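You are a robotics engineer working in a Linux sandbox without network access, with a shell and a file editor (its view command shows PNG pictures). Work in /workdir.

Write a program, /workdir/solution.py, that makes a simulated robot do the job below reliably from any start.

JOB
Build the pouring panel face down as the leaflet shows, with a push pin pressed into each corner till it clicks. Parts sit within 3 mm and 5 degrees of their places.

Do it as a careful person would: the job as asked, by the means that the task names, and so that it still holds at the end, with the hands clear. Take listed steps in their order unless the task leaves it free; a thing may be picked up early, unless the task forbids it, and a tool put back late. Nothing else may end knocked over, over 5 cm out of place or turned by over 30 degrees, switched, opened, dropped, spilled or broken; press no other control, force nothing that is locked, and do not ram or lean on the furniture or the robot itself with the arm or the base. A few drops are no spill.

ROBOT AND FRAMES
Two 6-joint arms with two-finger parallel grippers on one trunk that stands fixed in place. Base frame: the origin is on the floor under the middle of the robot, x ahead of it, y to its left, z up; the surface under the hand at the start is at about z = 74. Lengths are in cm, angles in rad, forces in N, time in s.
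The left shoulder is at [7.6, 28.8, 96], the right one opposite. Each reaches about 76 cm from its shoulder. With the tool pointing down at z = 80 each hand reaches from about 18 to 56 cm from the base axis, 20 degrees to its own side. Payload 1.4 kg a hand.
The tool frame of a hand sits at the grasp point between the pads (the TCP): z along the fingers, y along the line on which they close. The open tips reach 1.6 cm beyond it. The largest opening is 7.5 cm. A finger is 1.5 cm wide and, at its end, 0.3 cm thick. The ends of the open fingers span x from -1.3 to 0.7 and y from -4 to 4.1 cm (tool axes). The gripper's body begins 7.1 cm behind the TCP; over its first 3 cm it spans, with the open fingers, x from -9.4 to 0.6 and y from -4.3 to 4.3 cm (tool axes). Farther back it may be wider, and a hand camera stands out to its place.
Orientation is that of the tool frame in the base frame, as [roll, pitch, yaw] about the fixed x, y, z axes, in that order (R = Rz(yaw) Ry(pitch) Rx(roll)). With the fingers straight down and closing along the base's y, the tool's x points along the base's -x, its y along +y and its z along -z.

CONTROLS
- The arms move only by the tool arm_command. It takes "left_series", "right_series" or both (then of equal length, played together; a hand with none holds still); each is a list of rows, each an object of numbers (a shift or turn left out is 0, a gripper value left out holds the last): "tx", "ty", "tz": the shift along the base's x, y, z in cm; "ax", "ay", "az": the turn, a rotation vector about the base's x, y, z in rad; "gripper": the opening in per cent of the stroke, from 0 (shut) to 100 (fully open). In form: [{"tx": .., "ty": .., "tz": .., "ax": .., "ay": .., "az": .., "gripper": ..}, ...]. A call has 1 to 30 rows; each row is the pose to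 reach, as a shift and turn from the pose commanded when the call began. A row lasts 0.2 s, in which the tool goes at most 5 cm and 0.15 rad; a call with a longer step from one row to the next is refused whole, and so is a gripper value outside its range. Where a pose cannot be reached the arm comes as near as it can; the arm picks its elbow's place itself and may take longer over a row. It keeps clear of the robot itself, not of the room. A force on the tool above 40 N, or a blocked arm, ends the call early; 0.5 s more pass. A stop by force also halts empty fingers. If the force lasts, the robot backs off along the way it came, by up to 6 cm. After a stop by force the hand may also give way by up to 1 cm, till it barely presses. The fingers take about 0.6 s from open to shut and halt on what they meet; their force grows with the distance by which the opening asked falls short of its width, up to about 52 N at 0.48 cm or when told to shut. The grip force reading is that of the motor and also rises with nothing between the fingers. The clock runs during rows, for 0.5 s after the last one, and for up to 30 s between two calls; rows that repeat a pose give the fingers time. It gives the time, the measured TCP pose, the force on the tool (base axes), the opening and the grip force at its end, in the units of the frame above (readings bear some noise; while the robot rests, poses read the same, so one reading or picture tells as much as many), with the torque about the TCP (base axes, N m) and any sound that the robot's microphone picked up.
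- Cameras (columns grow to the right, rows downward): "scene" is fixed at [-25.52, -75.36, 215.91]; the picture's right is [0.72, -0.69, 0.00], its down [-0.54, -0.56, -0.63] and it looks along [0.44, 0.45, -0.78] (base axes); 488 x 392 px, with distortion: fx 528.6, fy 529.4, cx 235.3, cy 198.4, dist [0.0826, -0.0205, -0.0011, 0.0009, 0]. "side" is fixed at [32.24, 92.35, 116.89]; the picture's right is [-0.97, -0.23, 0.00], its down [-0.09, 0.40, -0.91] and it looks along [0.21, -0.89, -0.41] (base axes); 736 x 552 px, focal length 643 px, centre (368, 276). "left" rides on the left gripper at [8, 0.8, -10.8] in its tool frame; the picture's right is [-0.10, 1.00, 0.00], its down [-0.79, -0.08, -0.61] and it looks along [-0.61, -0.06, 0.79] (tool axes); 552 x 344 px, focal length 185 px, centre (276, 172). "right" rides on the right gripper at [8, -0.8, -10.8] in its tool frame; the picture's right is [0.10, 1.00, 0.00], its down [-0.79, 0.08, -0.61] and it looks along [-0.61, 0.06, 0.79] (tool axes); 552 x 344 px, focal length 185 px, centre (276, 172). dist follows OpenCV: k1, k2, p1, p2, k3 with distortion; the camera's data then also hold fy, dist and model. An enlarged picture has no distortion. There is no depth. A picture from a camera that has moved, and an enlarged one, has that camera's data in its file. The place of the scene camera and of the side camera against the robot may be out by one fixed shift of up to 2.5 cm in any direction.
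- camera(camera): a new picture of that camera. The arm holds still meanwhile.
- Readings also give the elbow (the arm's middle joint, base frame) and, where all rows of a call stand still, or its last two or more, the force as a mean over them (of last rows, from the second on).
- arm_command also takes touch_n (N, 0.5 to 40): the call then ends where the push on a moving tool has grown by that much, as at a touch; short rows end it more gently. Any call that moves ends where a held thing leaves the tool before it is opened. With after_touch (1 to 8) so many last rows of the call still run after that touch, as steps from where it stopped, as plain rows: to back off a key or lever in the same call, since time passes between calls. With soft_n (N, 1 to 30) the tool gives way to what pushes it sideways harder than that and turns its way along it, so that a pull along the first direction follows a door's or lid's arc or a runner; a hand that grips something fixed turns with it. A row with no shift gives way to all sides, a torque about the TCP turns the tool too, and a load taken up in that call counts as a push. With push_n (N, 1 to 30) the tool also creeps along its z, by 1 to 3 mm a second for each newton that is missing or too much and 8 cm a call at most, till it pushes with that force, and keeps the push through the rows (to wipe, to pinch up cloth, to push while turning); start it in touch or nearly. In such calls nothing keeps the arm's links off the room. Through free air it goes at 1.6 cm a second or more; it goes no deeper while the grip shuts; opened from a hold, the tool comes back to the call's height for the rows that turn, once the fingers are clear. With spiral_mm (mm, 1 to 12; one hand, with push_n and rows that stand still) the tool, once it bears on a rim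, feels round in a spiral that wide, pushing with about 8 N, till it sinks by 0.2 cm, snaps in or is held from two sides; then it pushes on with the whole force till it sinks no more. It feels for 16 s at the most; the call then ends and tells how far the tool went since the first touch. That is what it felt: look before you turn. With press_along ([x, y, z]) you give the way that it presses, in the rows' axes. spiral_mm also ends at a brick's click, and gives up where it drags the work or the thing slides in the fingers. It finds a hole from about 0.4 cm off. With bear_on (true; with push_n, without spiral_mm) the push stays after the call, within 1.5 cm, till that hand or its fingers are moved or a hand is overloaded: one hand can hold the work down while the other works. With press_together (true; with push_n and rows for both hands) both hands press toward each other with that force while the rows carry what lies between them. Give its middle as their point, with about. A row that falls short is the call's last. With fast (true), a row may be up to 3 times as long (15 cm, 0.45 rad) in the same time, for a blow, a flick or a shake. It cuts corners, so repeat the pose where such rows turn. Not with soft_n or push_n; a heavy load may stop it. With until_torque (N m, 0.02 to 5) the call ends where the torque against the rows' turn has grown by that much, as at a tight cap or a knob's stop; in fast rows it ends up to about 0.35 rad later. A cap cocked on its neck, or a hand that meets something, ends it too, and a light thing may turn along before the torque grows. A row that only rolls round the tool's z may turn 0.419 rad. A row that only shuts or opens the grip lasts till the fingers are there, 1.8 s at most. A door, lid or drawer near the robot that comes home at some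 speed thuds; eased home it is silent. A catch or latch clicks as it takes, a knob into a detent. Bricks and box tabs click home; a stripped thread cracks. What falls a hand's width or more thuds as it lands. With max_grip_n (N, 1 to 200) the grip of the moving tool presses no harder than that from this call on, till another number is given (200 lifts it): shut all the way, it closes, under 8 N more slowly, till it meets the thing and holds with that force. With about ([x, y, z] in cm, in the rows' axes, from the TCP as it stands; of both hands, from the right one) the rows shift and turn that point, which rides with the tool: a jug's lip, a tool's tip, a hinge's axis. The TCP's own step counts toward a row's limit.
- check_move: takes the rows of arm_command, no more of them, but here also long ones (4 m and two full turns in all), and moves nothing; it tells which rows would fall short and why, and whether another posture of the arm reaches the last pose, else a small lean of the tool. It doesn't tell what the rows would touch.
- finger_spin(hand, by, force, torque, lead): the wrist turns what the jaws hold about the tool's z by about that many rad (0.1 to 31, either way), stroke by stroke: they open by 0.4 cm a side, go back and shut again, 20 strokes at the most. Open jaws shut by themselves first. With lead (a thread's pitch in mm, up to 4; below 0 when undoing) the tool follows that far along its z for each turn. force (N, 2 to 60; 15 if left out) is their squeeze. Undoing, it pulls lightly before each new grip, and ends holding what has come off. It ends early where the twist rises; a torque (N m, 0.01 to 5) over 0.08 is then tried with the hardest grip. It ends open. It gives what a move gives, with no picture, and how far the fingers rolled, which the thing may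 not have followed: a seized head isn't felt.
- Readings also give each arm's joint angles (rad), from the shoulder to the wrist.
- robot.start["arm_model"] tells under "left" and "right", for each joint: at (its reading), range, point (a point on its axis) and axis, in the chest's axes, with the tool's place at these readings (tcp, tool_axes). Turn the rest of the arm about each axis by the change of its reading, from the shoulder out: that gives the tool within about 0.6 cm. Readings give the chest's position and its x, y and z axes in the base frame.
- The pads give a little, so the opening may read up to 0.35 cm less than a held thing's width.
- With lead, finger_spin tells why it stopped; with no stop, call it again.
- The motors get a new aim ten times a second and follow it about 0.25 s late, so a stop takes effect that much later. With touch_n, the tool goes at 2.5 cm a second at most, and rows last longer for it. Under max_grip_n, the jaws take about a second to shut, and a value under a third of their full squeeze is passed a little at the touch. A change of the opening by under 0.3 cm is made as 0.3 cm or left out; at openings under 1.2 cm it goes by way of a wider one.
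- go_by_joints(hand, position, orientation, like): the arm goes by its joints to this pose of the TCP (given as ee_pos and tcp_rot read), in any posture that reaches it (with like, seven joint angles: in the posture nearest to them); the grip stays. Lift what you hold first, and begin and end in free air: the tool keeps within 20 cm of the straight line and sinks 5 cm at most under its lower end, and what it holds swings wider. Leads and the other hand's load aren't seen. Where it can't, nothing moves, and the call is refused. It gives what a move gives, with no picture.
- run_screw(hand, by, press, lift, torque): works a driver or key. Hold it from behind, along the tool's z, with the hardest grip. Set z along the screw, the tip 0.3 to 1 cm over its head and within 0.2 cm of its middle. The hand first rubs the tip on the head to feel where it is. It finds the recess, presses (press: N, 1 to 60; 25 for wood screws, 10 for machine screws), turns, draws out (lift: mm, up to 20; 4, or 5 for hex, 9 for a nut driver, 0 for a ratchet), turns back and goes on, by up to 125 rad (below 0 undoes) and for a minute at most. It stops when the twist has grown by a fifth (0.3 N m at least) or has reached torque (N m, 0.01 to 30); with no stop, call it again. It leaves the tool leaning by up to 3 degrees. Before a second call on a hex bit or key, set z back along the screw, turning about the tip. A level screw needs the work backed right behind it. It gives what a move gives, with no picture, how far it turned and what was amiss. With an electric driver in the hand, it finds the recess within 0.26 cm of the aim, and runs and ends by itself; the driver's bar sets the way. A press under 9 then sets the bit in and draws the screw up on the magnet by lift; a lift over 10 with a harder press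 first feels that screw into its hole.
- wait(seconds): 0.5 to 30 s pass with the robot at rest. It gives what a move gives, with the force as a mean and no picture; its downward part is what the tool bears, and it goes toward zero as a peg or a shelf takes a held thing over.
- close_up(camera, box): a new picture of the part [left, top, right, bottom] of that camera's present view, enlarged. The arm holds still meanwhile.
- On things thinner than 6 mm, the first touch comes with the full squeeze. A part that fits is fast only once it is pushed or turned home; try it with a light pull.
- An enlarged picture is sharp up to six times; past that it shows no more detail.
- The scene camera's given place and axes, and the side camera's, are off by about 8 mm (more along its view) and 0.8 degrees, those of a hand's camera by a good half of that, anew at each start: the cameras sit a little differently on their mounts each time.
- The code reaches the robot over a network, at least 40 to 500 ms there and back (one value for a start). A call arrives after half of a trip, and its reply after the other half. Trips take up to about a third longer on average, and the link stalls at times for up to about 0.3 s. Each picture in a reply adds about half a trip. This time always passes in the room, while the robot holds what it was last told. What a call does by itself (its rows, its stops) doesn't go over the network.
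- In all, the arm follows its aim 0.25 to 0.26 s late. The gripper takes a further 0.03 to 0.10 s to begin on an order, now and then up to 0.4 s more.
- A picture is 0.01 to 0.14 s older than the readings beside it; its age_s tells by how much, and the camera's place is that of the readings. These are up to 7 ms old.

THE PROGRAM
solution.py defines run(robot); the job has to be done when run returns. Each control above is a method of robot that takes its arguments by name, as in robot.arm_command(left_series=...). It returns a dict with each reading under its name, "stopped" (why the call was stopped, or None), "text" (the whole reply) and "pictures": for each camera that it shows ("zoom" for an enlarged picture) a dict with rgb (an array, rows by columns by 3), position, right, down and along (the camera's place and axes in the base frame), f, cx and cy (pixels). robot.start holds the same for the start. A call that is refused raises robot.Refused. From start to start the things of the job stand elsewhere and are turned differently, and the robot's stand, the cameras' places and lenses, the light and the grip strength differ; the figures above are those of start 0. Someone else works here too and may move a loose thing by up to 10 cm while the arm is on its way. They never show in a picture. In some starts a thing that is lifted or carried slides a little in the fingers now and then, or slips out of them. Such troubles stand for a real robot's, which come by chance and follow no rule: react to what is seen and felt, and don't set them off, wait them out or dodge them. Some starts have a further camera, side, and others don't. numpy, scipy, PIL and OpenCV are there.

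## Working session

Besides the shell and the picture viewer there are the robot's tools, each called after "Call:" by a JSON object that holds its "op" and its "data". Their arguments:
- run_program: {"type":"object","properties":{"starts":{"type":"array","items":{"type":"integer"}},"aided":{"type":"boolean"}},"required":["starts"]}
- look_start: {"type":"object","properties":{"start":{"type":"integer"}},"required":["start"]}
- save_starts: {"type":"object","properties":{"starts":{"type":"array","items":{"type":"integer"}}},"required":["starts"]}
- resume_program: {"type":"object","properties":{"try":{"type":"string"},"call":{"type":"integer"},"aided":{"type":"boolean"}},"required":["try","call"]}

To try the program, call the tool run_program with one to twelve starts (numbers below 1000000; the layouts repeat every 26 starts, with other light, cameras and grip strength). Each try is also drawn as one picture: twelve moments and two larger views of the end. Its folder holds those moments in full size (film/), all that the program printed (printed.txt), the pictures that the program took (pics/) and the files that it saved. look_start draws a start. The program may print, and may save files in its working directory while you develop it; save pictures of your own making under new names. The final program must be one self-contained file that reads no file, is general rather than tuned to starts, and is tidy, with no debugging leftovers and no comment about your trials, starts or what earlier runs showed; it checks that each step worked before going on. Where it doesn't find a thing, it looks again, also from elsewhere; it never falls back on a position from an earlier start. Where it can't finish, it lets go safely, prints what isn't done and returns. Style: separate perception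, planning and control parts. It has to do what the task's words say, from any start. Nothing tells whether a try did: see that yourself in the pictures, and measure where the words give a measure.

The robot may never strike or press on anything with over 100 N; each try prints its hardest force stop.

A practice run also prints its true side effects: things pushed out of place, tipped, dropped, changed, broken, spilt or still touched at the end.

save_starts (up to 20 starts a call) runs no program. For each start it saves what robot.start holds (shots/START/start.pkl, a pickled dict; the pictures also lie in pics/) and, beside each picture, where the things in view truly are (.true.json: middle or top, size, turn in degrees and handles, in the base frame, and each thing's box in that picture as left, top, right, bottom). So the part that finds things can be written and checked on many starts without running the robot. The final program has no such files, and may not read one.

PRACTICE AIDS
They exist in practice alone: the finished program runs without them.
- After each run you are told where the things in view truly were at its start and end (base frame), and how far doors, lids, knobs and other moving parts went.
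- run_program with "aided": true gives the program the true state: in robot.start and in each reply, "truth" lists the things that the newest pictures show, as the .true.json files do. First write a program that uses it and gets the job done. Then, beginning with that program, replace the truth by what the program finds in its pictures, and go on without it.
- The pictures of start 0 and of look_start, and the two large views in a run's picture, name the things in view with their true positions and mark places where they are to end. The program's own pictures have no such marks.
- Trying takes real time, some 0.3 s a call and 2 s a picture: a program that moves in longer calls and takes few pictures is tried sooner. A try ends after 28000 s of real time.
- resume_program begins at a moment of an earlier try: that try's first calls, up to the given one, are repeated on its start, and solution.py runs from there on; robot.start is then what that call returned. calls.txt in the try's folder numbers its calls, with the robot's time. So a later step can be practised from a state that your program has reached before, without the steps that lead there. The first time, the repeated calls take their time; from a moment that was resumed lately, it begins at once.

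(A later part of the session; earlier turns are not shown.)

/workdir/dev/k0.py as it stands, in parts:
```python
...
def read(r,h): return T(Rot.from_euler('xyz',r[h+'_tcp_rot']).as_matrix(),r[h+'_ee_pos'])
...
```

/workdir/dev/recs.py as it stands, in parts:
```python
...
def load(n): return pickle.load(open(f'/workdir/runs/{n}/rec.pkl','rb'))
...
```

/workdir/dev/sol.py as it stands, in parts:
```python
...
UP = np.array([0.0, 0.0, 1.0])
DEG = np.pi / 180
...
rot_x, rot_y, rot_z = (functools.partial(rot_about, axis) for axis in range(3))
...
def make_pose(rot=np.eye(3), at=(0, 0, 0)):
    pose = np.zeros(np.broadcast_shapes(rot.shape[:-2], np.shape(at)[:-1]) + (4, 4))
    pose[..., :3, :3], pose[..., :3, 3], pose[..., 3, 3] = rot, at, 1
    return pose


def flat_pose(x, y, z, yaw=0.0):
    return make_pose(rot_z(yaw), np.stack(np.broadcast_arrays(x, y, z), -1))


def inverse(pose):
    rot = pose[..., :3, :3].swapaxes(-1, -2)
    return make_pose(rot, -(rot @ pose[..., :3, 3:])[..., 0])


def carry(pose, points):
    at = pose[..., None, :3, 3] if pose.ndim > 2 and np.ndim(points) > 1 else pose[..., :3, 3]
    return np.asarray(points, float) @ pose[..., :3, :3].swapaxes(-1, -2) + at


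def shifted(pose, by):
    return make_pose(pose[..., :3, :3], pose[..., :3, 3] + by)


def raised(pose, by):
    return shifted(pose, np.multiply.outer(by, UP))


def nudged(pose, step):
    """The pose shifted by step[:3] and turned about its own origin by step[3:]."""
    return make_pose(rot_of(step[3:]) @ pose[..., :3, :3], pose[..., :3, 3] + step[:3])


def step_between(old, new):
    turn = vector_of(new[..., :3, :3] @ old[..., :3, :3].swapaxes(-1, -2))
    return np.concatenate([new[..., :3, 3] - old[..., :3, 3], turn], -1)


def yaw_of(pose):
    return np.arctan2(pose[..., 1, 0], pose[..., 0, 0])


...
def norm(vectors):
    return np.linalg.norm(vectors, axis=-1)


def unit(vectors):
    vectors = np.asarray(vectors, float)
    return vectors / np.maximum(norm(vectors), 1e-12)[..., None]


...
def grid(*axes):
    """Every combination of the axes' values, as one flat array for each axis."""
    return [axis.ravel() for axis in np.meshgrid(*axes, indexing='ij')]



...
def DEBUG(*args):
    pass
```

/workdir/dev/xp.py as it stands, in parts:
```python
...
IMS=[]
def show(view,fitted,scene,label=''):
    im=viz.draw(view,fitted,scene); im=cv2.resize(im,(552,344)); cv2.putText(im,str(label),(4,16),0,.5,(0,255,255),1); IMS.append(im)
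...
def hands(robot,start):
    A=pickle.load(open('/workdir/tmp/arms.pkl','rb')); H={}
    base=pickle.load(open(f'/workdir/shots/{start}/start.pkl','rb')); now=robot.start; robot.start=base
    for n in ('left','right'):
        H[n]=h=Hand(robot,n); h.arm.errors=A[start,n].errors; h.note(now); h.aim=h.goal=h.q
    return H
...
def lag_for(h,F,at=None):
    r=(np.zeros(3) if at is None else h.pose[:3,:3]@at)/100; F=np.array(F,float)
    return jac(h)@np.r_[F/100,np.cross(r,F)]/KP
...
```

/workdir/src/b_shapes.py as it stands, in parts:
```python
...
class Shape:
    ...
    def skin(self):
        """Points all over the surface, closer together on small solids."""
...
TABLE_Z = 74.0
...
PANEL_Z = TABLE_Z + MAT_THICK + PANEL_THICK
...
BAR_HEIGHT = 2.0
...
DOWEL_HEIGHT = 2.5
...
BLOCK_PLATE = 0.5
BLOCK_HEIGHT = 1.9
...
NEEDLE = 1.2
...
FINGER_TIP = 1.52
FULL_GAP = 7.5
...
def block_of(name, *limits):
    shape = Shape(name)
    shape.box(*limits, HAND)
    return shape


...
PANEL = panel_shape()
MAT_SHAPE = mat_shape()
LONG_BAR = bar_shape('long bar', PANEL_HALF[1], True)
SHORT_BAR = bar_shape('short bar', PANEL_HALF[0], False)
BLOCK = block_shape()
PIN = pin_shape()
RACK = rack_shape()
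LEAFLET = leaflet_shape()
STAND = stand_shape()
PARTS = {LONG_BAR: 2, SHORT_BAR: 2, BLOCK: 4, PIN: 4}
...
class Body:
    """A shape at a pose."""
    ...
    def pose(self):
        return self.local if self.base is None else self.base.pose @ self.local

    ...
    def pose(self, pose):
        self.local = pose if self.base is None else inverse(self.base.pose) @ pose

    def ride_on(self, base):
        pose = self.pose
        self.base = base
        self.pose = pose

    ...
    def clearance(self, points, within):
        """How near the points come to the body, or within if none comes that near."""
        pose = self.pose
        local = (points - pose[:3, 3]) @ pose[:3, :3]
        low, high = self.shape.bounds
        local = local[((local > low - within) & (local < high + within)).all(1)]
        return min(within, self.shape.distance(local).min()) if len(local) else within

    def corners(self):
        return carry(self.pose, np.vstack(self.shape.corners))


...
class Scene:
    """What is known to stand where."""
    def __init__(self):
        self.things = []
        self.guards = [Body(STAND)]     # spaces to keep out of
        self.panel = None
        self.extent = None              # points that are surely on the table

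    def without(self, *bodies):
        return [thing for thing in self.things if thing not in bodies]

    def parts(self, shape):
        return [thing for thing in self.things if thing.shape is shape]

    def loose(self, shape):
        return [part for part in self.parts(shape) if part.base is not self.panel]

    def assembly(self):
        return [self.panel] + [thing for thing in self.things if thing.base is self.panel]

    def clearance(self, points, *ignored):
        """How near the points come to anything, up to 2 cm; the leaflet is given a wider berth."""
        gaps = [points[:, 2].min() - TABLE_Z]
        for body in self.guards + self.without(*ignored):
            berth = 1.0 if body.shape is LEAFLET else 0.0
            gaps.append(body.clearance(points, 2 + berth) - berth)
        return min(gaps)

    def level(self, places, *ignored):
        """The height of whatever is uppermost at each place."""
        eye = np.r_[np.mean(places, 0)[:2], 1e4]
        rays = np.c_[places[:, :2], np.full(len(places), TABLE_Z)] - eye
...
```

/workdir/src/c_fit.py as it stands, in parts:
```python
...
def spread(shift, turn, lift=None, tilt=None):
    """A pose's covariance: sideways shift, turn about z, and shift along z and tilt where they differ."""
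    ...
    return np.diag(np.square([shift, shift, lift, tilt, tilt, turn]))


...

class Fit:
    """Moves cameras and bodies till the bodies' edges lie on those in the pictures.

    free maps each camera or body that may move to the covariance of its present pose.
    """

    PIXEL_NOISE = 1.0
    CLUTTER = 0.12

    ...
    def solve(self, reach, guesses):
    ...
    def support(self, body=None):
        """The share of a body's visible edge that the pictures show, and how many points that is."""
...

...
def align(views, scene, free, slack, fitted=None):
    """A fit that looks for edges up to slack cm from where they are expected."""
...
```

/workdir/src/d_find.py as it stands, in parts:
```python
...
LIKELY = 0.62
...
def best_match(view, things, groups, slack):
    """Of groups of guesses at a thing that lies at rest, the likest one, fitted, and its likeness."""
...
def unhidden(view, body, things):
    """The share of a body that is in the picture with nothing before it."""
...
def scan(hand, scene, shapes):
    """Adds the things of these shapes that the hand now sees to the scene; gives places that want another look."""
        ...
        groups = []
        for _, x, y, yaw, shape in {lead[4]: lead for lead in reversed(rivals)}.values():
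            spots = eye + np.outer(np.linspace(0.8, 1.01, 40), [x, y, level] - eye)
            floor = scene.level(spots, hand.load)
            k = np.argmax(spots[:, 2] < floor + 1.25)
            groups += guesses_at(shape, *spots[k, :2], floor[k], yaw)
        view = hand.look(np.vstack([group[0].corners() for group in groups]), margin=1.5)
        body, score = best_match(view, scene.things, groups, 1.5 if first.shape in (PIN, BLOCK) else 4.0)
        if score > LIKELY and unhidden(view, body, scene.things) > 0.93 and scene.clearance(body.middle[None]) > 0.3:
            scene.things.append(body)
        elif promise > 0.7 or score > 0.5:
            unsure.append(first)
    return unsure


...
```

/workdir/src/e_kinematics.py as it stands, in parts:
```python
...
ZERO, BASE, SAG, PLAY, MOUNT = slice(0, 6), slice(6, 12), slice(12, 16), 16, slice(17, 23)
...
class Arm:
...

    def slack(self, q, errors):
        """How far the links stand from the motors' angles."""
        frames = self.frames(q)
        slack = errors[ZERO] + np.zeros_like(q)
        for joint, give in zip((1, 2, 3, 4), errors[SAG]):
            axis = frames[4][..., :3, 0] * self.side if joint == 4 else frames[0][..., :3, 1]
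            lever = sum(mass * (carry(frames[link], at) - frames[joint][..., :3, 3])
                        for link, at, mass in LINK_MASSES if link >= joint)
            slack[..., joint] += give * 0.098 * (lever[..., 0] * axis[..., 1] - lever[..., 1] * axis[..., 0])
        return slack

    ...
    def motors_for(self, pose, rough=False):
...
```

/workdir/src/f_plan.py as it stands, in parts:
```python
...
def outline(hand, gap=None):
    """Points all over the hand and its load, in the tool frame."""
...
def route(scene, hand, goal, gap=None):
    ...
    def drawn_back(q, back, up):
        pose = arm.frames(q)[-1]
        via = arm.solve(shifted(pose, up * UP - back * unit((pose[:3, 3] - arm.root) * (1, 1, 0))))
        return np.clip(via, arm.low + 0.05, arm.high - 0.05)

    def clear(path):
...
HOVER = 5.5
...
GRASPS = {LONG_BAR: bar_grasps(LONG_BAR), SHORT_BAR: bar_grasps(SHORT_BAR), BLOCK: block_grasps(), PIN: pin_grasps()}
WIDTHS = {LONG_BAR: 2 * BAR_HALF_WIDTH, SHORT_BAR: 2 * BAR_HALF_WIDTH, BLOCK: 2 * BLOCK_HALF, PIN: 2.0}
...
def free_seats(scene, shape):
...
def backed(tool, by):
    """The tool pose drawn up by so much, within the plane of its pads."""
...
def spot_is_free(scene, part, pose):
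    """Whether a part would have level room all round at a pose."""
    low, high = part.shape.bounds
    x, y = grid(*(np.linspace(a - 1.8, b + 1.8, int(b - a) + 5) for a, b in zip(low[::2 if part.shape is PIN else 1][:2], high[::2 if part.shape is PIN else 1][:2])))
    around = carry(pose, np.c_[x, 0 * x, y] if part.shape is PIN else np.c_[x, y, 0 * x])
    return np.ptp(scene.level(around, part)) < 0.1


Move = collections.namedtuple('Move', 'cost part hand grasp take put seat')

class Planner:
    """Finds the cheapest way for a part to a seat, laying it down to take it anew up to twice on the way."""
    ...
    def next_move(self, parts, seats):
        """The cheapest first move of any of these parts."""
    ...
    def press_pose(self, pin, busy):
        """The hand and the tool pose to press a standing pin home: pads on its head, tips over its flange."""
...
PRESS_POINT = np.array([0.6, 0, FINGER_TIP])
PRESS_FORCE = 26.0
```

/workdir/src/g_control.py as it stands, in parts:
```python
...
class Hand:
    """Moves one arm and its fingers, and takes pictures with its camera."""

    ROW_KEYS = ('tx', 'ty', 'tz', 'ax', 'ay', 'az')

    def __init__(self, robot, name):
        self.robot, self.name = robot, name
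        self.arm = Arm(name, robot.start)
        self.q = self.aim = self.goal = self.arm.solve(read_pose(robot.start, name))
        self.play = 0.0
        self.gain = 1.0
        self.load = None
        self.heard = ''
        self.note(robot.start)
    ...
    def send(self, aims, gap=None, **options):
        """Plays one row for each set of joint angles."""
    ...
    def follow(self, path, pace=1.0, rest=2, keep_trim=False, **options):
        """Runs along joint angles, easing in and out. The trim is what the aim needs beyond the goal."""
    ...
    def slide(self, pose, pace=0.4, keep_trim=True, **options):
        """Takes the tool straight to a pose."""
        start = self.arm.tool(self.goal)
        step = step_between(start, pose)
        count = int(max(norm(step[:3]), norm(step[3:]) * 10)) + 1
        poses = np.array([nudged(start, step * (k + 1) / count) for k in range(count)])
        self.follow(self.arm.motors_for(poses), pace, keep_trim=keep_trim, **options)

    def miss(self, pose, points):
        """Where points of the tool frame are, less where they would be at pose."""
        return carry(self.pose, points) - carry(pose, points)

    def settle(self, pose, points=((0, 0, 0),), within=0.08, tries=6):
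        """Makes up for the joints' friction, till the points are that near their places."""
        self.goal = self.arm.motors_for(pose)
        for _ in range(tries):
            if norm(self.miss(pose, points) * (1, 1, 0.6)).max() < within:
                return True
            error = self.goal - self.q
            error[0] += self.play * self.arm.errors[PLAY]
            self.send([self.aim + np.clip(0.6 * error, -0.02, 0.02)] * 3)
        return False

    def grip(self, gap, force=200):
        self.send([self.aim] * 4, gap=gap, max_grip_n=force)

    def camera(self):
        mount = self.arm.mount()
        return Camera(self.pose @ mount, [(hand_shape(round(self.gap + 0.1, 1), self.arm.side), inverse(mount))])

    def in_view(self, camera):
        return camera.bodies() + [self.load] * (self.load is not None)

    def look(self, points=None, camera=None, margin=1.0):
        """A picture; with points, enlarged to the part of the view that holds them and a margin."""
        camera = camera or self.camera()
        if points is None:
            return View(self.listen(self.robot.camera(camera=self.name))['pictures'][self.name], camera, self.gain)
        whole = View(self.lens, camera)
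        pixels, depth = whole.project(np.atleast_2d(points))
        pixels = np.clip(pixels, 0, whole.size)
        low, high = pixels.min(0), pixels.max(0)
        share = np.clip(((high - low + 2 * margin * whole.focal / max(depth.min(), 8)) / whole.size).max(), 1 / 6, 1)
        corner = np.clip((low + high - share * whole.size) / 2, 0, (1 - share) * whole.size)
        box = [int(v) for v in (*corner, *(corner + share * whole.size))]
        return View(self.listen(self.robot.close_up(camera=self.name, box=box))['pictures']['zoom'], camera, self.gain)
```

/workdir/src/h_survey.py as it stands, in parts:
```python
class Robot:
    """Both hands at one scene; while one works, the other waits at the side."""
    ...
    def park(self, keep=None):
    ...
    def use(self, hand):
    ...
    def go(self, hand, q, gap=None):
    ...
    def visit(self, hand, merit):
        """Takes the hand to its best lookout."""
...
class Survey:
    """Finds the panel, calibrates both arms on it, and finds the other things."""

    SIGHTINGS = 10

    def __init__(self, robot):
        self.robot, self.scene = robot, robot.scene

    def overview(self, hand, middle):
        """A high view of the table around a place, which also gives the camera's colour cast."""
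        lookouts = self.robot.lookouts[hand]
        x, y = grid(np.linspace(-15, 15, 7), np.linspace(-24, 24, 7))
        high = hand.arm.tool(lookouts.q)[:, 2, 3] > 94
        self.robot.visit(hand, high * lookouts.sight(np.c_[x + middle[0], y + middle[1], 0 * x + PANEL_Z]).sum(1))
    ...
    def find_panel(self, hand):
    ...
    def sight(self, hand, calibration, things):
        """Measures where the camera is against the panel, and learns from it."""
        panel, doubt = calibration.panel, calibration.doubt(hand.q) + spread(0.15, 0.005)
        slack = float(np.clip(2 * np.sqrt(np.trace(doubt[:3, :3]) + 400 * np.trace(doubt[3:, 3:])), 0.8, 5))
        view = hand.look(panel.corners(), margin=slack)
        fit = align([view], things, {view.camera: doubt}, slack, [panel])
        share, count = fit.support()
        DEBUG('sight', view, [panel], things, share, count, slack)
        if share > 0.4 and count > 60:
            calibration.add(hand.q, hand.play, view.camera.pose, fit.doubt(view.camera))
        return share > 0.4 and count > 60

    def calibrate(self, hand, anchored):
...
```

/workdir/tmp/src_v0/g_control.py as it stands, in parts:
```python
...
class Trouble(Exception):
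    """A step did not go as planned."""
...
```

View /workdir/tmp/p.png

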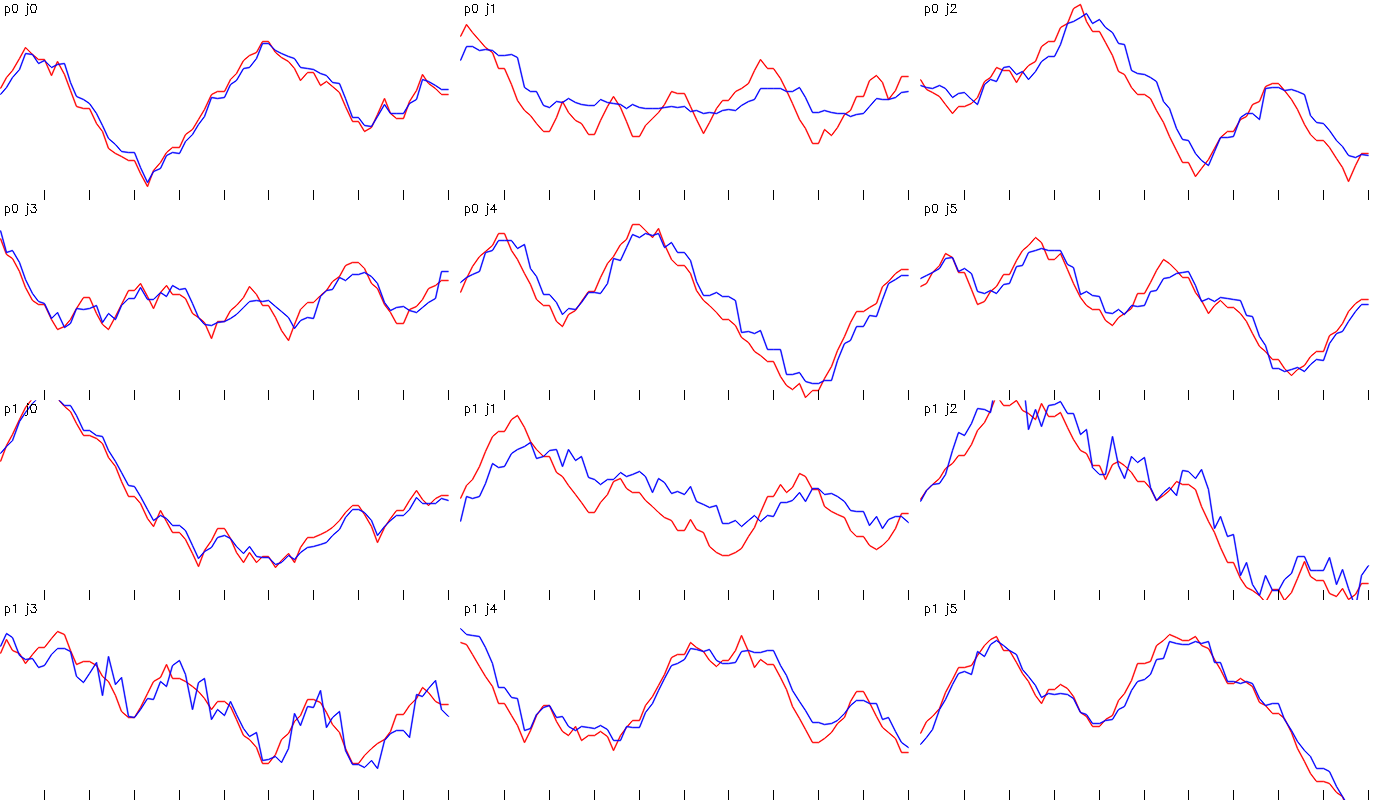

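```bash
cd /workdir && cp -r src tmp/src_v1 && python3 - <<'EOF'
import re
def sub(f,a,b,n=1):
    s=open(f).read(); assert s.count(a)>=1,(f,a); open(f,'w').write(s.replace(a,b) if n==0 else s.replace(a,b,n))
# control
s=open('src/g_control.py').read()
i=s.index("    def miss(self"); j=s.index("    def camera(self")
s=s[:i]+'''    def miss(self, pose, points):
        """Where points of the tool frame are, less where they would be at pose."""
        return carry(self.pose, points) - carry(pose, points)

    def edge_to(self, pose):
        """A short move that also makes up for some of what the joints' friction has held back."""
        error = self.goal - self.q
        error[0] += self.play * self.arm.errors[PLAY]
        old, self.goal = self.goal, self.arm.motors_for(pose)
        self.send([self.aim + self.goal - old + np.clip(0.6 * error, -0.015, 0.015)] * 2)

    def settle(self, pose, points=TIPS, within=0.08, tries=7):
        """Edges toward a pose till the points are that near their places."""
        for _ in range(tries):
            if norm(self.miss(pose, points) * (1, 1, 0.5)).max() < within:
                break
            self.edge_to(pose)

    def creep(self, pose, points=TIPS):
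        """Goes straight to a pose in short steps, till something holds the points back; tells how far off they end."""
        start = self.arm.tool(self.goal)
        way = step_between(start, pose)
        count = int(norm(way[:3]) / 0.33) + 1
        for k in range(count):
            goal = nudged(start, way * (k + 1) / count)
            self.edge_to(goal)
            if (self.miss(goal, points) @ unit(way[:3])).min() < -0.55:
                break
        return -(self.miss(pose, points) @ unit(way[:3])).min()

    def relax(self):
        """Stops pressing on whatever is touched."""
        self.follow([self.q], pace=0.3)

    def withdraw(self, by=HOVER):
        self.goal = self.q
        self.slide(backed(self.pose, by), pace=0.5, keep_trim=False)

    def grip(self, gap):
        self.send([self.aim] * 4, gap=gap)

    def hold(self, part):
        self.load = part
        part.ride_on(self)

    def release(self, gap):
        part, self.load = self.load, None
        part.ride_on(None)
        self.grip(gap)

'''+s[j:]
s=s.replace("    ROW_KEYS = ('tx', 'ty', 'tz', 'ax', 'ay', 'az')\n","    ROW_KEYS = ('tx', 'ty', 'tz', 'ax', 'ay', 'az')\n    TIPS = np.array([(0.1, -1, FINGER_TIP), (0.1, 1, FINGER_TIP)])\n")
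s=s.replace("self.follow(self.arm.motors_for(poses), pace, keep_trim=keep_trim, **options)","self.follow(self.arm.bounded(self.arm.motors_for(poses)), pace, keep_trim=keep_trim, **options)")
open('src/g_control.py','w').write(s)
sub('src/e_kinematics.py',"    def slack(self, q, errors):","""    def bounded(self, q):
        \"\"\"The nearest joint angles that keep off the stops and off a straight elbow.\"\"\"
        return np.clip(q, np.maximum(self.low + 0.03, (-9, -9, 0.36, -9, -9, -9)), self.high - 0.03)

    def slack(self, q, errors):""")
sub('src/f_plan.py',"""        via = arm.solve(shifted(pose, up * UP - back * unit((pose[:3, 3] - arm.root) * (1, 1, 0))))
        return np.clip(via, arm.low + 0.05, arm.high - 0.05)
""","""        return arm.bounded(arm.solve(shifted(pose, up * UP - back * unit((pose[:3, 3] - arm.root) * (1, 1, 0)))))
""")
s=open('src/f_plan.py').read()
i=s.index("    low, high = part.shape.bounds\n    x, y = grid(*(np"); j=s.index("Move = collections")
s=s[:i]+'''    around = np.arange(8) * np.pi / 4
    points = carry(pose, part.shape.skin[::9])[:, None] + 1.8 * np.c_[np.cos(around), np.sin(around), 0 * around]
    return np.ptp(scene.level(np.vstack(points), part)) < 0.1


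'''+s[j:]
open('src/f_plan.py','w').write(s)
sub('src/d_find.py',"""        if score > LIKELY and unhidden(view, body, scene.things) > 0.93 and scene.clearance(body.middle[None]) > 0.3:
""","""        apart = all(thing.clearance(body.middle[None], 1.0) > 0.3 for thing in scene.things)
        if score > LIKELY and apart and unhidden(view, body, scene.things) > 0.93:
""")
sub('src/c_fit.py',"class Fit:",'''def spread_in(frame, shifts, turns, pose):
    """The covariance of a pose that may shift along and turn about the axes of another frame."""
    axes = frame[:3, :3]
    slope = np.block([[axes, np.cross(axes.T, pose[:3, 3] - frame[:3, 3]).T], [0 * axes, axes]]) * np.r_[shifts, turns]
    return slope @ slope.T


class Fit:''')
s=open('src/h_survey.py').read()
s=s.replace("DEBUG('sight', view, [panel], things, share, count, slack)","DEBUG('sight', view, [panel], things, share, count, slack)")
s+='''
    def find_leaflet(self):
        x, y = grid((22, 30), np.linspace(-28, 28, 9))
        foot = self.scene.panel.pose[:3, 3] + np.c_[x, y, 0 * x]
        merits = {hand: self.robot.lookouts[hand].sight(foot).sum(1) for hand in self.robot.hands}
        for hand in np.repeat(self.robot.hands[::-1], 3):
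            self.robot.visit(hand, merits[hand])
            leaflet = find_leaflet(hand.look(), self.scene)
            if leaflet:
                return leaflet
            merits[hand] *= np.abs(self.robot.lookouts[hand].q - hand.q).max(1) > 0.5
        return None

    def search(self, counts, near=None):
        """Looks around, first near a place if one is given, till the scene holds so many things of each shape."""
        scene, robot = self.scene, self.robot
        x, y = grid(np.arange(20, 84, 4.0), np.arange(-56, 57, 4.0) + scene.panel.pose[1, 3])
        cells = np.c_[x, y, np.full(len(x), TABLE_Z + 1)]

        def around(place, reach):
            return np.exp(-0.5 * (norm(cells[:, :2] - place[:2]) / reach) ** 2)

        need = around(scene.panel.middle + (3, 0, 0), 45) * (scene.level(cells) < TABLE_Z + 4) * (x > scene.panel.middle[0] - 23)
        need *= 1 if near is None else 0.02 + around(near, 8)
        sights = {hand: robot.lookouts[hand].sight(cells) for hand in robot.hands}
        for turn in range(self.LOOKS):
            if all(len(scene.parts(shape)) >= count for shape, count in counts.items() if shape in PARTS or turn < 10):
                return True
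            merits = {hand: sights[hand] @ need * (1 if hand in robot.out else 0.6) for hand in robot.hands}
            hand = max(merits, key=lambda hand: merits[hand].max())
            index = robot.visit(hand, merits[hand])
            total = need.sum()
            need *= 1 - 0.9 * sights[hand][index]
            sights[hand][np.abs(robot.lookouts[hand].q - hand.q).max(1) < 0.25] = 0
            for suspect in scan(hand, scene, [*PARTS, RACK]):
                need += 0.03 * total * around(suspect.middle, 2.5)
            DEBUG('log', f'look {turn} {hand.name} {hand.pose[:3, 3].round()} ' + ' '.join(str(len(scene.parts(s))) for s in [*PARTS, RACK]))
        return False

    def begin(self):
        """Till things are found, the hands keep above them all, and before the place where the leaflet may be."""
        scene, (first, second) = self.scene, self.robot.hands
        ceiling = Body(block_of('unknown things', 10, 100, -80, 90, 70, TABLE_Z + 5.5))
        scene.guards.append(ceiling)
        panel = scene.panel = self.find_panel(first)
        wall = Body(block_of('unknown leaflet', 16, 60, -30, 30, -2, 30), make_pose(at=panel.pose[:3, 3]))
        scene.guards.append(wall)
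        mat = Body(MAT_SHAPE, raised(panel.pose, TABLE_Z - PANEL_Z))
        scene.things += [panel, mat]
        mat.ride_on(panel)
        self.calibrate(first, anchored=False)
        self.overview(second, panel.middle)
        self.calibrate(second, anchored=True)
        mat.ride_on(None)
        leaflet = self.find_leaflet()
        if leaflet:
            scene.things.append(leaflet)
            scene.guards.remove(wall)
        self.search(PARTS | {RACK: 1})
        scene.guards.remove(ceiling)
        scene.extent = np.vstack([thing.corners()[:, :2] for thing in scene.things])
'''
s=s.replace("    SIGHTINGS = 10\n","    SIGHTINGS = 10\n    LOOKS = 24\n")
open('src/h_survey.py','w').write(s)
EOF
cat > src/i_skills.py <<'EOF'


# The heights above its seat at which a part meets its dowel, and at which it may be let go.
ENTRIES = {LONG_BAR: DOWEL_HEIGHT, SHORT_BAR: DOWEL_HEIGHT - BAR_HEIGHT / 2, BLOCK: BLOCK_PLATE, PIN: NEEDLE}
RESTS = {LONG_BAR: 0.0, SHORT_BAR: 0.0, BLOCK: 0.0, PIN: 0.85}
PANEL_DOUBT = spread(0.3, 0.012, 0.15, 0.004)


def mating_points(shape):
    """The points of a part that have to meet the dowels."""
    if shape is PIN:
        return np.array([[0, 0, -NEEDLE]])
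    return np.array([middle for middle, *_ in shape.rings[1::2]])


class Worker:
    """The things that a hand can do with a part; each raises Trouble where it doesn't come off."""

    def __init__(self, robot, planner):
        self.robot, self.scene, self.planner = robot, robot.scene, planner

    def hover(self, hand, tool, gap=None):
        self.robot.use(hand)
        self.robot.go(hand, hand.arm.motors_for(backed(tool, HOVER)), gap)

    def lose(self, part):
        self.scene.things.remove(part)
        self.scene.last_seen[part.shape] = part.middle
        raise Trouble(f'a {part.shape.name} is not where it was')

    def confirm(self, hand, part, turns=(0,)):
        """Measures a lying part anew, trying it also turned by these angles."""
        middle = make_pose(at=part.middle)
        groups = [[Body(part.shape, middle @ make_pose(rot_z((turn + more) * DEG)) @ inverse(middle) @ part.pose)
                   for more in ((-16, -8, 0, 8, 16) if part.shape is PIN and len(turns) > 1 else (0,))] for turn in turns]
        view = hand.look(part.corners(), margin=1.5)
        body, score = best_match(view, self.scene.without(part), groups, 1.2)
        DEBUG('log', f'  confirm {score:.2f} moved {step_between(part.pose, body.pose).round(2)}')
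        if score < LIKELY - 0.1:
            self.lose(part)
        part.pose = body.pose

    @staticmethod
    def grip_doubt(hand, scale=1.0):
        """How a held part may lie otherwise than thought: it slides and turns mostly within the pads' plane."""
        turns = np.array([0.05, 0.12, 0.05]) if hand.load.shape is PIN else np.array([0.015, 0.04, 0.015])
        return spread_in(hand.pose @ make_pose(at=UP), scale * np.array([0.3, 0.15, 0.3]), scale * turns, hand.load.pose)

    def check_load(self, hand):
        """Measures how the part sits in the fingers."""
        part, before = hand.load, hand.load.pose
        view = hand.look(part.corners(), margin=2.0)
        for scale in (1, 3):
            part.pose = before
            fit = align([view], self.scene.things, {part: self.grip_doubt(hand, scale)}, scale)
            DEBUG('view', view, [part], self.scene.things, f'load {fit.support()[0]:.2f}')
            DEBUG('log', f'  load {fit.support()[0]:.2f} gap {hand.gap} moved {step_between(before, part.pose).round(2)}')
            if fit.support()[0] > 0.45:
                return
        part.pose = before

    def pick(self, move):
        hand, part = move.hand, move.part
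        grasp = inverse(part.pose) @ move.take
        self.hover(hand, move.take, move.grasp.opening)
        self.confirm(hand, part, {PIN: (0, 180), BLOCK: (0, 90, 180, 270)}.get(part.shape, (0,)))
        change = step_between(move.take, part.pose @ grasp)
        if norm(change[:3]) > 1.0 or norm(change[3:]) > 0.15:
            return
        hand.slide(backed(part.pose @ grasp, 2.6))
        self.confirm(hand, part)
        take = part.pose @ grasp
        hand.slide(backed(take, 2.2))
        hand.settle(backed(take, 2.2), within=0.25)
        if hand.creep(take) > 0.6:
            raise Trouble(f'the fingers do not get down to the {part.shape.name}')
        hand.settle(take, within=0.15, tries=3)
        hand.grip(0)
        DEBUG('log', f'  grip {hand.gap} miss {hand.miss(take, hand.TIPS)[0].round(2)}')
        if not -0.7 < hand.gap - WIDTHS[part.shape] < 0.5:
            hand.grip(move.grasp.opening)
            raise Trouble(f'the fingers have not got the {part.shape.name}')
        hand.hold(part)
        hand.withdraw()
        self.check_load(hand)

    def lay_down(self, move):
        hand, part = move.hand, move.part
        self.hover(hand, move.put @ inverse(part.local))
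        self.check_load(hand)
        tool = move.put @ inverse(part.local)
        hand.slide(backed(tool, 1.0))
        hand.creep(tool)
        hand.relax()
        hand.release(move.grasp.opening)
        hand.withdraw()
        part.pose = move.put

    def sight_seat(self, hand, part, seat, doubt, wide):
        """Measures a part and the panel in the same pictures; tells how well the part was seen."""
        panel, things = self.scene.panel, self.scene.things
        marks = mating_points(part.shape)
        mark = marks[norm(carry(part.pose, marks) - hand.camera().pose[:3, 3]).argmin()]
        near = [carry(part.pose, mark), carry(panel.pose @ seat, mark), carry(hand.pose, UP)]
        views = [hand.look(np.vstack(near + [part.corners()] * (part.shape in (PIN, BLOCK))), margin=2.0)]
        if wide:
            views.append(hand.look(panel.corners(), views[0].camera))
        fitted = list({body: None for body in self.scene.assembly() + [part]})
        before = panel.pose, part.pose
        fit = align(views, things, {panel: PANEL_DOUBT, part: doubt}, 0.8, fitted)
        DEBUG('view', views[0], fitted, things, f'seat {fit.support(part)[0]:.2f} {fit.support()[0]:.2f}')
        DEBUG('log', f'  seat part {fit.support(part)[0]:.2f} panel {fit.support(panel)[0]:.2f} all {fit.support()[0]:.2f} panel moved {step_between(before[0], panel.pose).round(2)} part {step_between(before[1], part.pose).round(2)} off {self.offset(part, seat).round(2)}')
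        return fit.support(part)[0]

    def offset(self, part, seat):
        """How far a part's mating points and its middle are from their places."""
        points = np.vstack([mating_points(part.shape), np.mean(part.shape.bounds, 0)])
        return carry(inverse(self.scene.panel.pose) @ part.pose, points) - carry(seat, points)

    def mount(self, move):
        hand, part, seat, panel = move.hand, move.part, move.seat, self.scene.panel
        shape = part.shape
        entry, rest = ENTRIES[shape], RESTS[shape]
        inward = -np.sign(seat[:3, 3]) * (1, 1, 0) * (shape is BLOCK)
        above = BLOCK_HEIGHT if shape is BLOCK else entry + 0.8

        def tool(height, aside=0.0):
            return panel.pose @ shifted(seat, height * UP + aside) @ inverse(part.local)

        def points():
            return carry(part.local, mating_points(shape))

        def sight(wide=shape not in (PIN, BLOCK)):
            if self.sight_seat(hand, part, seat, self.grip_doubt(hand), wide) < 0.35:
                raise Trouble(f'the {shape.name} is not to be seen in the fingers')

        self.hover(hand, tool(0))
        sight(wide=True)
        for attempt in range(5):
            aside = 0.1 * rot_z(2.4 * attempt)[0] * (attempt > 1)
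            hand.slide(tool(above, 0.3 * inward))
            hand.settle(tool(above, 0.3 * inward), points(), 0.15, 3)
            sight()
            hand.creep(tool(entry + 0.25, aside + 0.3 * inward), points())
            hand.settle(tool(entry + 0.25, aside - 0.03 * inward), points())
            DEBUG('log', f'  entry miss {hand.miss(tool(entry + 0.25, aside), points()).round(2).tolist()}')
            hand.creep(tool(max(entry - 0.8, rest - 0.3), aside), points())
            DEBUG('log', f'  in {self.offset(part, seat).round(2).tolist()}')
            if self.offset(part, seat)[:, 2].max() < max(entry - 0.45, rest + 0.25):
                hand.creep(tool(rest - 0.15), points())
                sight()
                if self.offset(part, seat)[:, 2].max() < rest + 0.3:
                    break
            hand.relax()
        else:
            raise Trouble(f'the {shape.name} does not go on its dowel')
        hand.relax()
        hand.release(move.grasp.opening)
        hand.withdraw()
        self.inspect(hand, part, seat, rest)

    def inspect(self, hand, part, seat, height):
        """Checks that a part that has been let go sits at that height above its seat."""
        panel = self.scene.panel
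        part.ride_on(None)
        part.pose = panel.pose @ raised(seat, height)
        turn = 0.1 if part.shape is PIN else 0.02
        seen = self.sight_seat(hand, part, seat, spread(0.3, turn, 0.4), wide=part.shape not in (PIN, BLOCK))
        off = self.offset(part, seat) - height * UP
        if seen < 0.35:
            self.lose(part)
        if np.abs(off[:-1]).max() > 0.3 or norm(off[-1]) > 0.8:
            raise Trouble(f'a {part.shape.name} does not sit right')
        part.ride_on(panel)
        part.local = raised(seat, height)

    def press(self, pin):
        """Takes a standing pin by its head from above and pushes it down till it clicks."""
        panel, seat = self.scene.panel, raised(pin.local, -RESTS[PIN])
        hand, tool = self.planner.press_pose(pin, self.robot.out[-1])
        if hand is None:
            raise Trouble('no hand can press a pin')
        grasp = inverse(pin.pose) @ tool
        self.hover(hand, tool, 4.0)
        self.inspect(hand, pin, seat, RESTS[PIN])
        tool = pin.pose @ grasp
        hand.slide(raised(tool, 2.8))
        hand.settle(raised(tool, 2.8), within=0.2)
        if hand.creep(tool) > 0.6:
            raise Trouble('the fingers do not get down to the pin')
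        hand.settle(tool, within=0.12)
        hand.grip(0)
        DEBUG('log', f'  grip {hand.gap}')
        q = hand.arm.motors_for(panel.pose @ seat @ grasp)
        hand.heard = ''
        for force in np.arange(0, PRESS_FORCE + 5, 4):
            hand.follow([q + hand.arm.lag_for(q, -force * UP, PRESS_POINT)], pace=0.3, rest=3)
            DEBUG('log', f'  press {force} {hand.miss(panel.pose @ seat @ grasp, PRESS_POINT).round(2)} {hand.heard}')
            if 'snap' in hand.heard:
                break
        hand.follow([q], pace=0.4)
        hand.grip(4.0)
        hand.withdraw()
        self.inspect(hand, pin, seat, 0.0 if 'snap' in hand.heard else RESTS[PIN])
EOF
cat > src/j_job.py <<'EOF'


# ====================================================================== job

class Job:
    """Works through the leaflet; each step is chosen by how things then stand."""

    STEPS = 40     # for each kind of part

    def __init__(self, robot):
        self.scene = Scene()
        self.robot = Robot(robot, self.scene)
        self.survey = Survey(self.robot)
        self.planner = Planner(self.scene, self.robot.hands)
        self.worker = Worker(self.robot, self.planner)

    def standing_pins(self):
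        return [pin for pin in self.scene.parts(PIN) if pin.base is self.scene.panel and pin.local[2, 3] > DOWEL_HEIGHT + 0.1]

    def left_to_do(self, shape):
        return len(free_seats(self.scene, shape)) + len(self.standing_pins()) * (shape is PIN)

    def step(self, shape):
        scene, worker = self.scene, self.worker
        panel = scene.panel
        panel.pose = flat_pose(*panel.pose[:2, 3], PANEL_Z, yaw_of(panel.pose))
        held = [hand.load for hand in self.robot.hands if hand.load]
        if self.standing_pins() and not held:
            DEBUG('log', 'press')
            return worker.press(self.standing_pins()[0])
        if len(scene.parts(shape)) < PARTS[shape] and not held:
            self.survey.search({shape: PARTS[shape]}, scene.last_seen.get(shape))
        move = self.planner.next_move(held or scene.loose(shape), free_seats(scene, shape))
        if move is None:
            raise Trouble(f'there is no way for a {shape.name}')
        DEBUG('log', f'{"pick" if not held else "lay" if move.seat is None else "mount"} {shape.name} {move.hand.name} cost {move.cost:.1f} from {move.part.middle.round()} to {move.put[:3, 3].round()} relay {move.seat is None} q {move.hand.arm.motors_for(move.put @ move.grasp.pose).round(2)}')
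        if not held:
            self.planner.failures[move.hand, move.grasp] += 0.5
            worker.pick(move)
            self.planner.failures[move.hand, move.grasp] -= 0.5
        elif move.seat is None:
            worker.lay_down(move)
        else:
            worker.mount(move)

    def recover(self):
        """Notes a part that has left the fingers, and takes the hands clear."""
        for hand in self.robot.out:
            part = hand.load
            if part and hand.gap < WIDTHS[part.shape] - 1:
                hand.release(FULL_GAP)
                self.scene.things.remove(part)
                self.scene.last_seen[part.shape] = part.middle
            if self.scene.clearance(carry(hand.pose, outline(hand)), hand.load) < 1.0:
                hand.withdraw()

    def build(self):
        for shape in PARTS:
            for _ in range(self.STEPS):
                if not self.left_to_do(shape):
                    break
                DEBUG('step', self)
                try:
                    self.step(shape)
                except Trouble as trouble:
                    DEBUG('log', f'TROUBLE {trouble}')
                    self.recover()
            else:
                return


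def run(robot):
    job = Job(robot)
    job.survey.begin()
    job.build()
    job.robot.park()
EOF
python3 - <<'EOF'
f='/workdir/src/b_shapes.py'; s=open(f).read()
s=s.replace("        self.extent = None              # points that are surely on the table\n","        self.extent = None              # points that are surely on the table\n        self.last_seen = {}             # by shape: where a part went missing\n"); open(f,'w').write(s)
EOF
cat > dev/exp_job.py <<'EOF'
"""the job with logs, pictures and checkpoints"""
from xp import *
import traceback,zlib,io,os
SHAPES={s.name:s for s in (PANEL,MAT_SHAPE,LONG_BAR,SHORT_BAR,BLOCK,PIN,RACK,LEAFLET,STAND)}
GR=[g for s in PARTS for g in GRASPS[s]]
class Proxy:
    def __init__(s,r): s.r=r; s.start=r.start; s.n=0; s.Refused=r.Refused; s.clock=0
    def __getattr__(s,k):
        def f(**a):
            s.n+=1; out=getattr(s.r,k)(**a); s.clock=out.get('clock',s.clock)
            if out.get('heard') or out.get('stopped'): log(f"   ! {out.get('heard')} | {out.get('stopped')}")
            return out
        return f
class P(pickle.Pickler):
    def persistent_id(s,o):
        if isinstance(o,Proxy): return 'robot'
        if isinstance(o,Shape) and SHAPES.get(o.name) is o: return o.name
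        if isinstance(o,Grasp) and o in GR: return GR.index(o)
def load_state(path,robot=None):
    class U(pickle.Unpickler):
        def persistent_load(s,k): return robot if k=='robot' else SHAPES[k] if isinstance(k,str) else GR[min(k,len(GR)-1)]
    return U(io.BytesIO(zlib.decompress(open(path,'rb').read()))).load()
R=None; N=[0]; TR=[]
def log(t):
    open('log.txt','a').write(f'{R.n:4d} {t}\n'.replace('\n ',' '))
    if t.startswith('TROUBLE'): TR.append(f'{R.n}:{t[8:40]}')
def pic(view,fitted,things,label):
    os.makedirs('v',exist_ok=True); show(view,fitted,things,f'{R.n} {label}'); N[0]+=1; cv2.imwrite(f'v/{R.n:04d}_{N[0]:03d}.jpg',IMS.pop(),[1,92])
def dbg(tag,*a):
    if tag=='log': log(a[0])
    elif tag=='view': pic(*a)
    elif tag=='sight': pic(*a[:3],f'sight {a[3]:.2f}')
    elif tag=='match': pic(*a[:3],' '.join(f'{n[:2]}{s:.2f}' for n,s in a[3]))
    elif tag=='step':
        os.makedirs('st',exist_ok=True); b=io.BytesIO(); P(b).dump(a[0]); open(f'st/{R.n}.pkl','wb').write(zlib.compress(b.getvalue(),1))
        if len(TR)>=MAXTR: raise KeyboardInterrupt
sol.DEBUG=dbg; MAXTR=int(open('/workdir/dev/maxtr.txt').read())
def run(robot):
    global R
    R=Proxy(robot); t0=time.time(); job=None
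    try:
        if robot.start['clock']>0:
            path=open('/workdir/dev/resume.txt').read().strip(); job=load_state(path,R); R.n=int(os.path.basename(path)[:-4])
        else: job=Job(R); job.survey.begin()
        job.build(); job.robot.park()
    except KeyboardInterrupt: pass
    except Exception: log(traceback.format_exc()); print(traceback.format_exc()[-300:])
    print('LEFT',job and job.scene.panel and [job.left_to_do(s) for s in PARTS],'real',round(time.time()-t0),'troubles',TR)
EOF
echo 4 > dev/maxtr.txt; python3 dev/build.py exp_job && cd dev && python3 -c "import exp_job"
```

```text
(no output)
```

Call:
{"op": "run_program", "data": {"starts": [1,4,7]}}

```text
start 1: the program ran to its end; ended at 171 s after 70 calls; force stops 0; side effects: none; picture: runs/022_start1/film.png
truly, at the start (base frame, cm): long bar middle [48.4, 22.4, 75.0], turned -1.0 degrees; short bar middle [46.9, -17.4, 75.0], turned 0.0 degrees; long bar middle [51.5, 27.5, 75.0], turned 4.0 degrees; short bar middle [45.7, -40.9, 75.0], turned 173.0 degrees; corner block middle [33.3, 48.3, 74.9], turned 162.0 degrees; corner block middle [42.6, 38.5, 74.9], turned 29.0 degrees; corner block middle [36.9, -29.3, 74.9], turned -94.0 degrees; corner block middle [46.3, -23.4, 74.9], turned 91.0 degrees; blue push pin middle [64.7, -9.6, 75.2], turned 160.0 degrees; blue push pin middle [31.9, -20.0, 75.2], turned 172.0 degrees; blue push pin middle [55.0, -26.6, 75.2], turned -48.0 degrees; blue push pin middle [65.9, -35.1, 75.2], turned 6.0 degrees; birch panel middle [47.0, 2.0, 75.9], turned -90.0 degrees
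truly, at the end (base frame, cm): long bar middle [48.4, 22.4, 75.0], turned -1.0 degrees; short bar middle [46.9, -17.4, 75.0], turned 0.0 degrees; long bar middle [51.5, 27.5, 75.0], turned 4.0 degrees; short bar middle [45.7, -40.9, 75.0], turned 173.0 degrees; corner block middle [33.3, 48.3, 74.9], turned 162.0 degrees; corner block middle [42.6, 38.5, 74.9], turned 29.0 degrees; corner block middle [36.9, -29.3, 74.9], turned -94.0 degrees; corner block middle [46.3, -23.4, 74.9], turned 91.0 degrees; blue push pin middle [64.7, -9.6, 75.2], turned 160.0 degrees; blue push pin middle [31.9, -20.0, 75.2], turned 172.0 degrees; blue push pin middle [55.0, -26.6, 75.2], turned -48.0 degrees; blue push pin middle [65.9, -35.1, 75.2], turned 6.0 degrees; birch panel middle [47.0, 2.0, 75.9], turned -90.0 degrees; panel leaflet middle [80.8, 13.4, 87.3], turned -82.0 degrees
for suspect in scan(hand, scene, [*PARTS, RACK]):
                   ~~~~^^^^^^^^^^^^^^^^^^^^^^^^^^^^^
  File "/workdir/dev/sol.py", line 909, in scan
    unsure += [first] * (promise > 0.62)
              ~~~~~~~~^~~~~~~~~~~~~~~~~~
TypeError: can't multiply sequence by non-int of type 'numpy.bool'

LEFT [2, 2, 4, 4] real 72 troubles []

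start 4: the program ran to its end; ended at 690 s after 473 calls; force stops 0; side effects: pp long0 is still touched; picture: runs/022_start4/film.png
truly, at the start (base frame, cm): long bar middle [39.5, 32.9, 75.0], turned -1.0 degrees; short bar middle [40.1, -9.3, 75.0], turned -4.0 degrees; long bar middle [47.7, 40.0, 75.0], turned -168.0 degrees; short bar middle [41.1, -15.1, 75.0], turned 1.0 degrees; corner block middle [56.4, 50.3, 74.9], turned 140.0 degrees; corner block middle [29.3, 56.9, 74.9], turned -168.0 degrees; corner block middle [41.8, -28.8, 74.9], turned 16.0 degrees; corner block middle [52.6, -33.5, 74.9], turned 76.0 degrees; blue push pin middle [37.8, -6.6, 75.2], turned -104.0 degrees; blue push pin middle [53.5, -23.0, 75.4], turned 163.0 degrees; blue push pin middle [56.7, -2.4, 75.2], turned 166.0 degrees; blue push pin middle [69.8, -22.9, 75.2], turned -9.0 degrees; birch panel middle [42.0, 12.0, 75.9], turned -90.0 degrees
truly, at the end (base frame, cm): long bar middle [50.6, 15.1, 82.9], turned -90.0 degrees; short bar middle [40.1, -9.3, 75.0], turned -4.0 degrees; long bar middle [47.7, 40.0, 75.0], turned -168.0 degrees; short bar middle [41.1, -15.1, 75.0], turned 1.0 degrees; corner block middle [56.4, 50.3, 74.9], turned 140.0 degrees; corner block middle [29.3, 56.9, 74.9], turned -168.0 degrees; corner block middle [41.8, -28.8, 74.9], turned 16.0 degrees; corner block middle [52.6, -33.5, 74.9], turned 76.0 degrees; blue push pin middle [37.8, -6.6, 75.2], turned -104.0 degrees; blue push pin middle [53.5, -23.0, 75.4], turned 163.0 degrees; blue push pin middle [56.7, -2.4, 75.2], turned 166.0 degrees; blue push pin middle [69.8, -22.9, 75.2], turned -9.0 degrees; birch panel middle [42.1, 12.0, 75.9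], turned -90.0 degrees; panel leaflet middle [75.7, 9.1, 87.3], turned -98.0 degrees
LEFT [2, 2, 4, 4] real 279 troubles ['189:the long bar does not go on its ', '289:the long bar does not go on its ', '374:the long bar does not go on its ', '472:the long bar does not go on its ']

start 7: the program ran to its end; ended at 160 s after 79 calls; force stops 0; side effects: none; picture: runs/022_start7/film.png
truly, at the start (base frame, cm): long bar middle [40.6, 32.5, 75.0], turned -177.0 degrees; short bar middle [32.9, -9.5, 75.0], turned 1.0 degrees; long bar middle [37.5, 42.7, 75.0], turned -11.0 degrees; short bar middle [34.5, -14.8, 75.0], turned -1.0 degrees; corner block middle [29.5, 54.5, 74.9], turned 65.0 degrees; corner block middle [39.5, 54.9, 74.9], turned -14.0 degrees; corner block middle [37.6, -31.3, 74.9], turned -41.0 degrees; corner block middle [24.2, -21.0, 74.9], turned -94.0 degrees; blue push pin middle [40.3, -4.4, 75.3], turned -38.0 degrees; blue push pin middle [57.0, 1.9, 75.2], turned -94.0 degrees; blue push pin middle [52.2, 12.4, 75.2], turned -137.0 degrees; blue push pin middle [55.9, -17.5, 75.2], turned -120.0 degrees; birch panel middle [37.0, 12.0, 75.9], turned -90.0 degrees
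truly, at the end (base frame, cm): long bar middle [40.6, 32.5, 75.0], turned -177.0 degrees; short bar middle [32.9, -9.5, 75.0], turned 1.0 degrees; long bar middle [37.5, 42.7, 75.0], turned -11.0 degrees; short bar middle [34.5, -14.8, 75.0], turned -1.0 degrees; corner block middle [29.5, 54.5, 74.9], turned 65.0 degrees; corner block middle [39.5, 54.9, 74.9], turned -14.0 degrees; corner block middle [37.6, -31.3, 74.9], turned -41.0 degrees; corner block middle [24.2, -21.0, 74.9], turned -94.0 degrees; blue push pin middle [40.3, -4.4, 75.3], turned -38.0 degrees; blue push pin middle [57.0, 1.9, 75.2], turned -94.0 degrees; blue push pin middle [52.2, 12.4, 75.2], turned -137.0 degrees; blue push pin middle [55.9, -17.5, 75.2], turned -120.0 degrees; birch panel middle [37.0, 12.0, 75.9], turned -90.0 degrees
for suspect in scan(hand, scene, [*PARTS, RACK]):
                   ~~~~^^^^^^^^^^^^^^^^^^^^^^^^^^^^^
  File "/workdir/dev/sol.py", line 909, in scan
    unsure += [first] * (promise > 0.62)
              ~~~~~~~~^~~~~~~~~~~~~~~~~~
TypeError: can't multiply sequence by non-int of type 'numpy.bool'

LEFT [2, 2, 4, 4] real 76 troubles []
```

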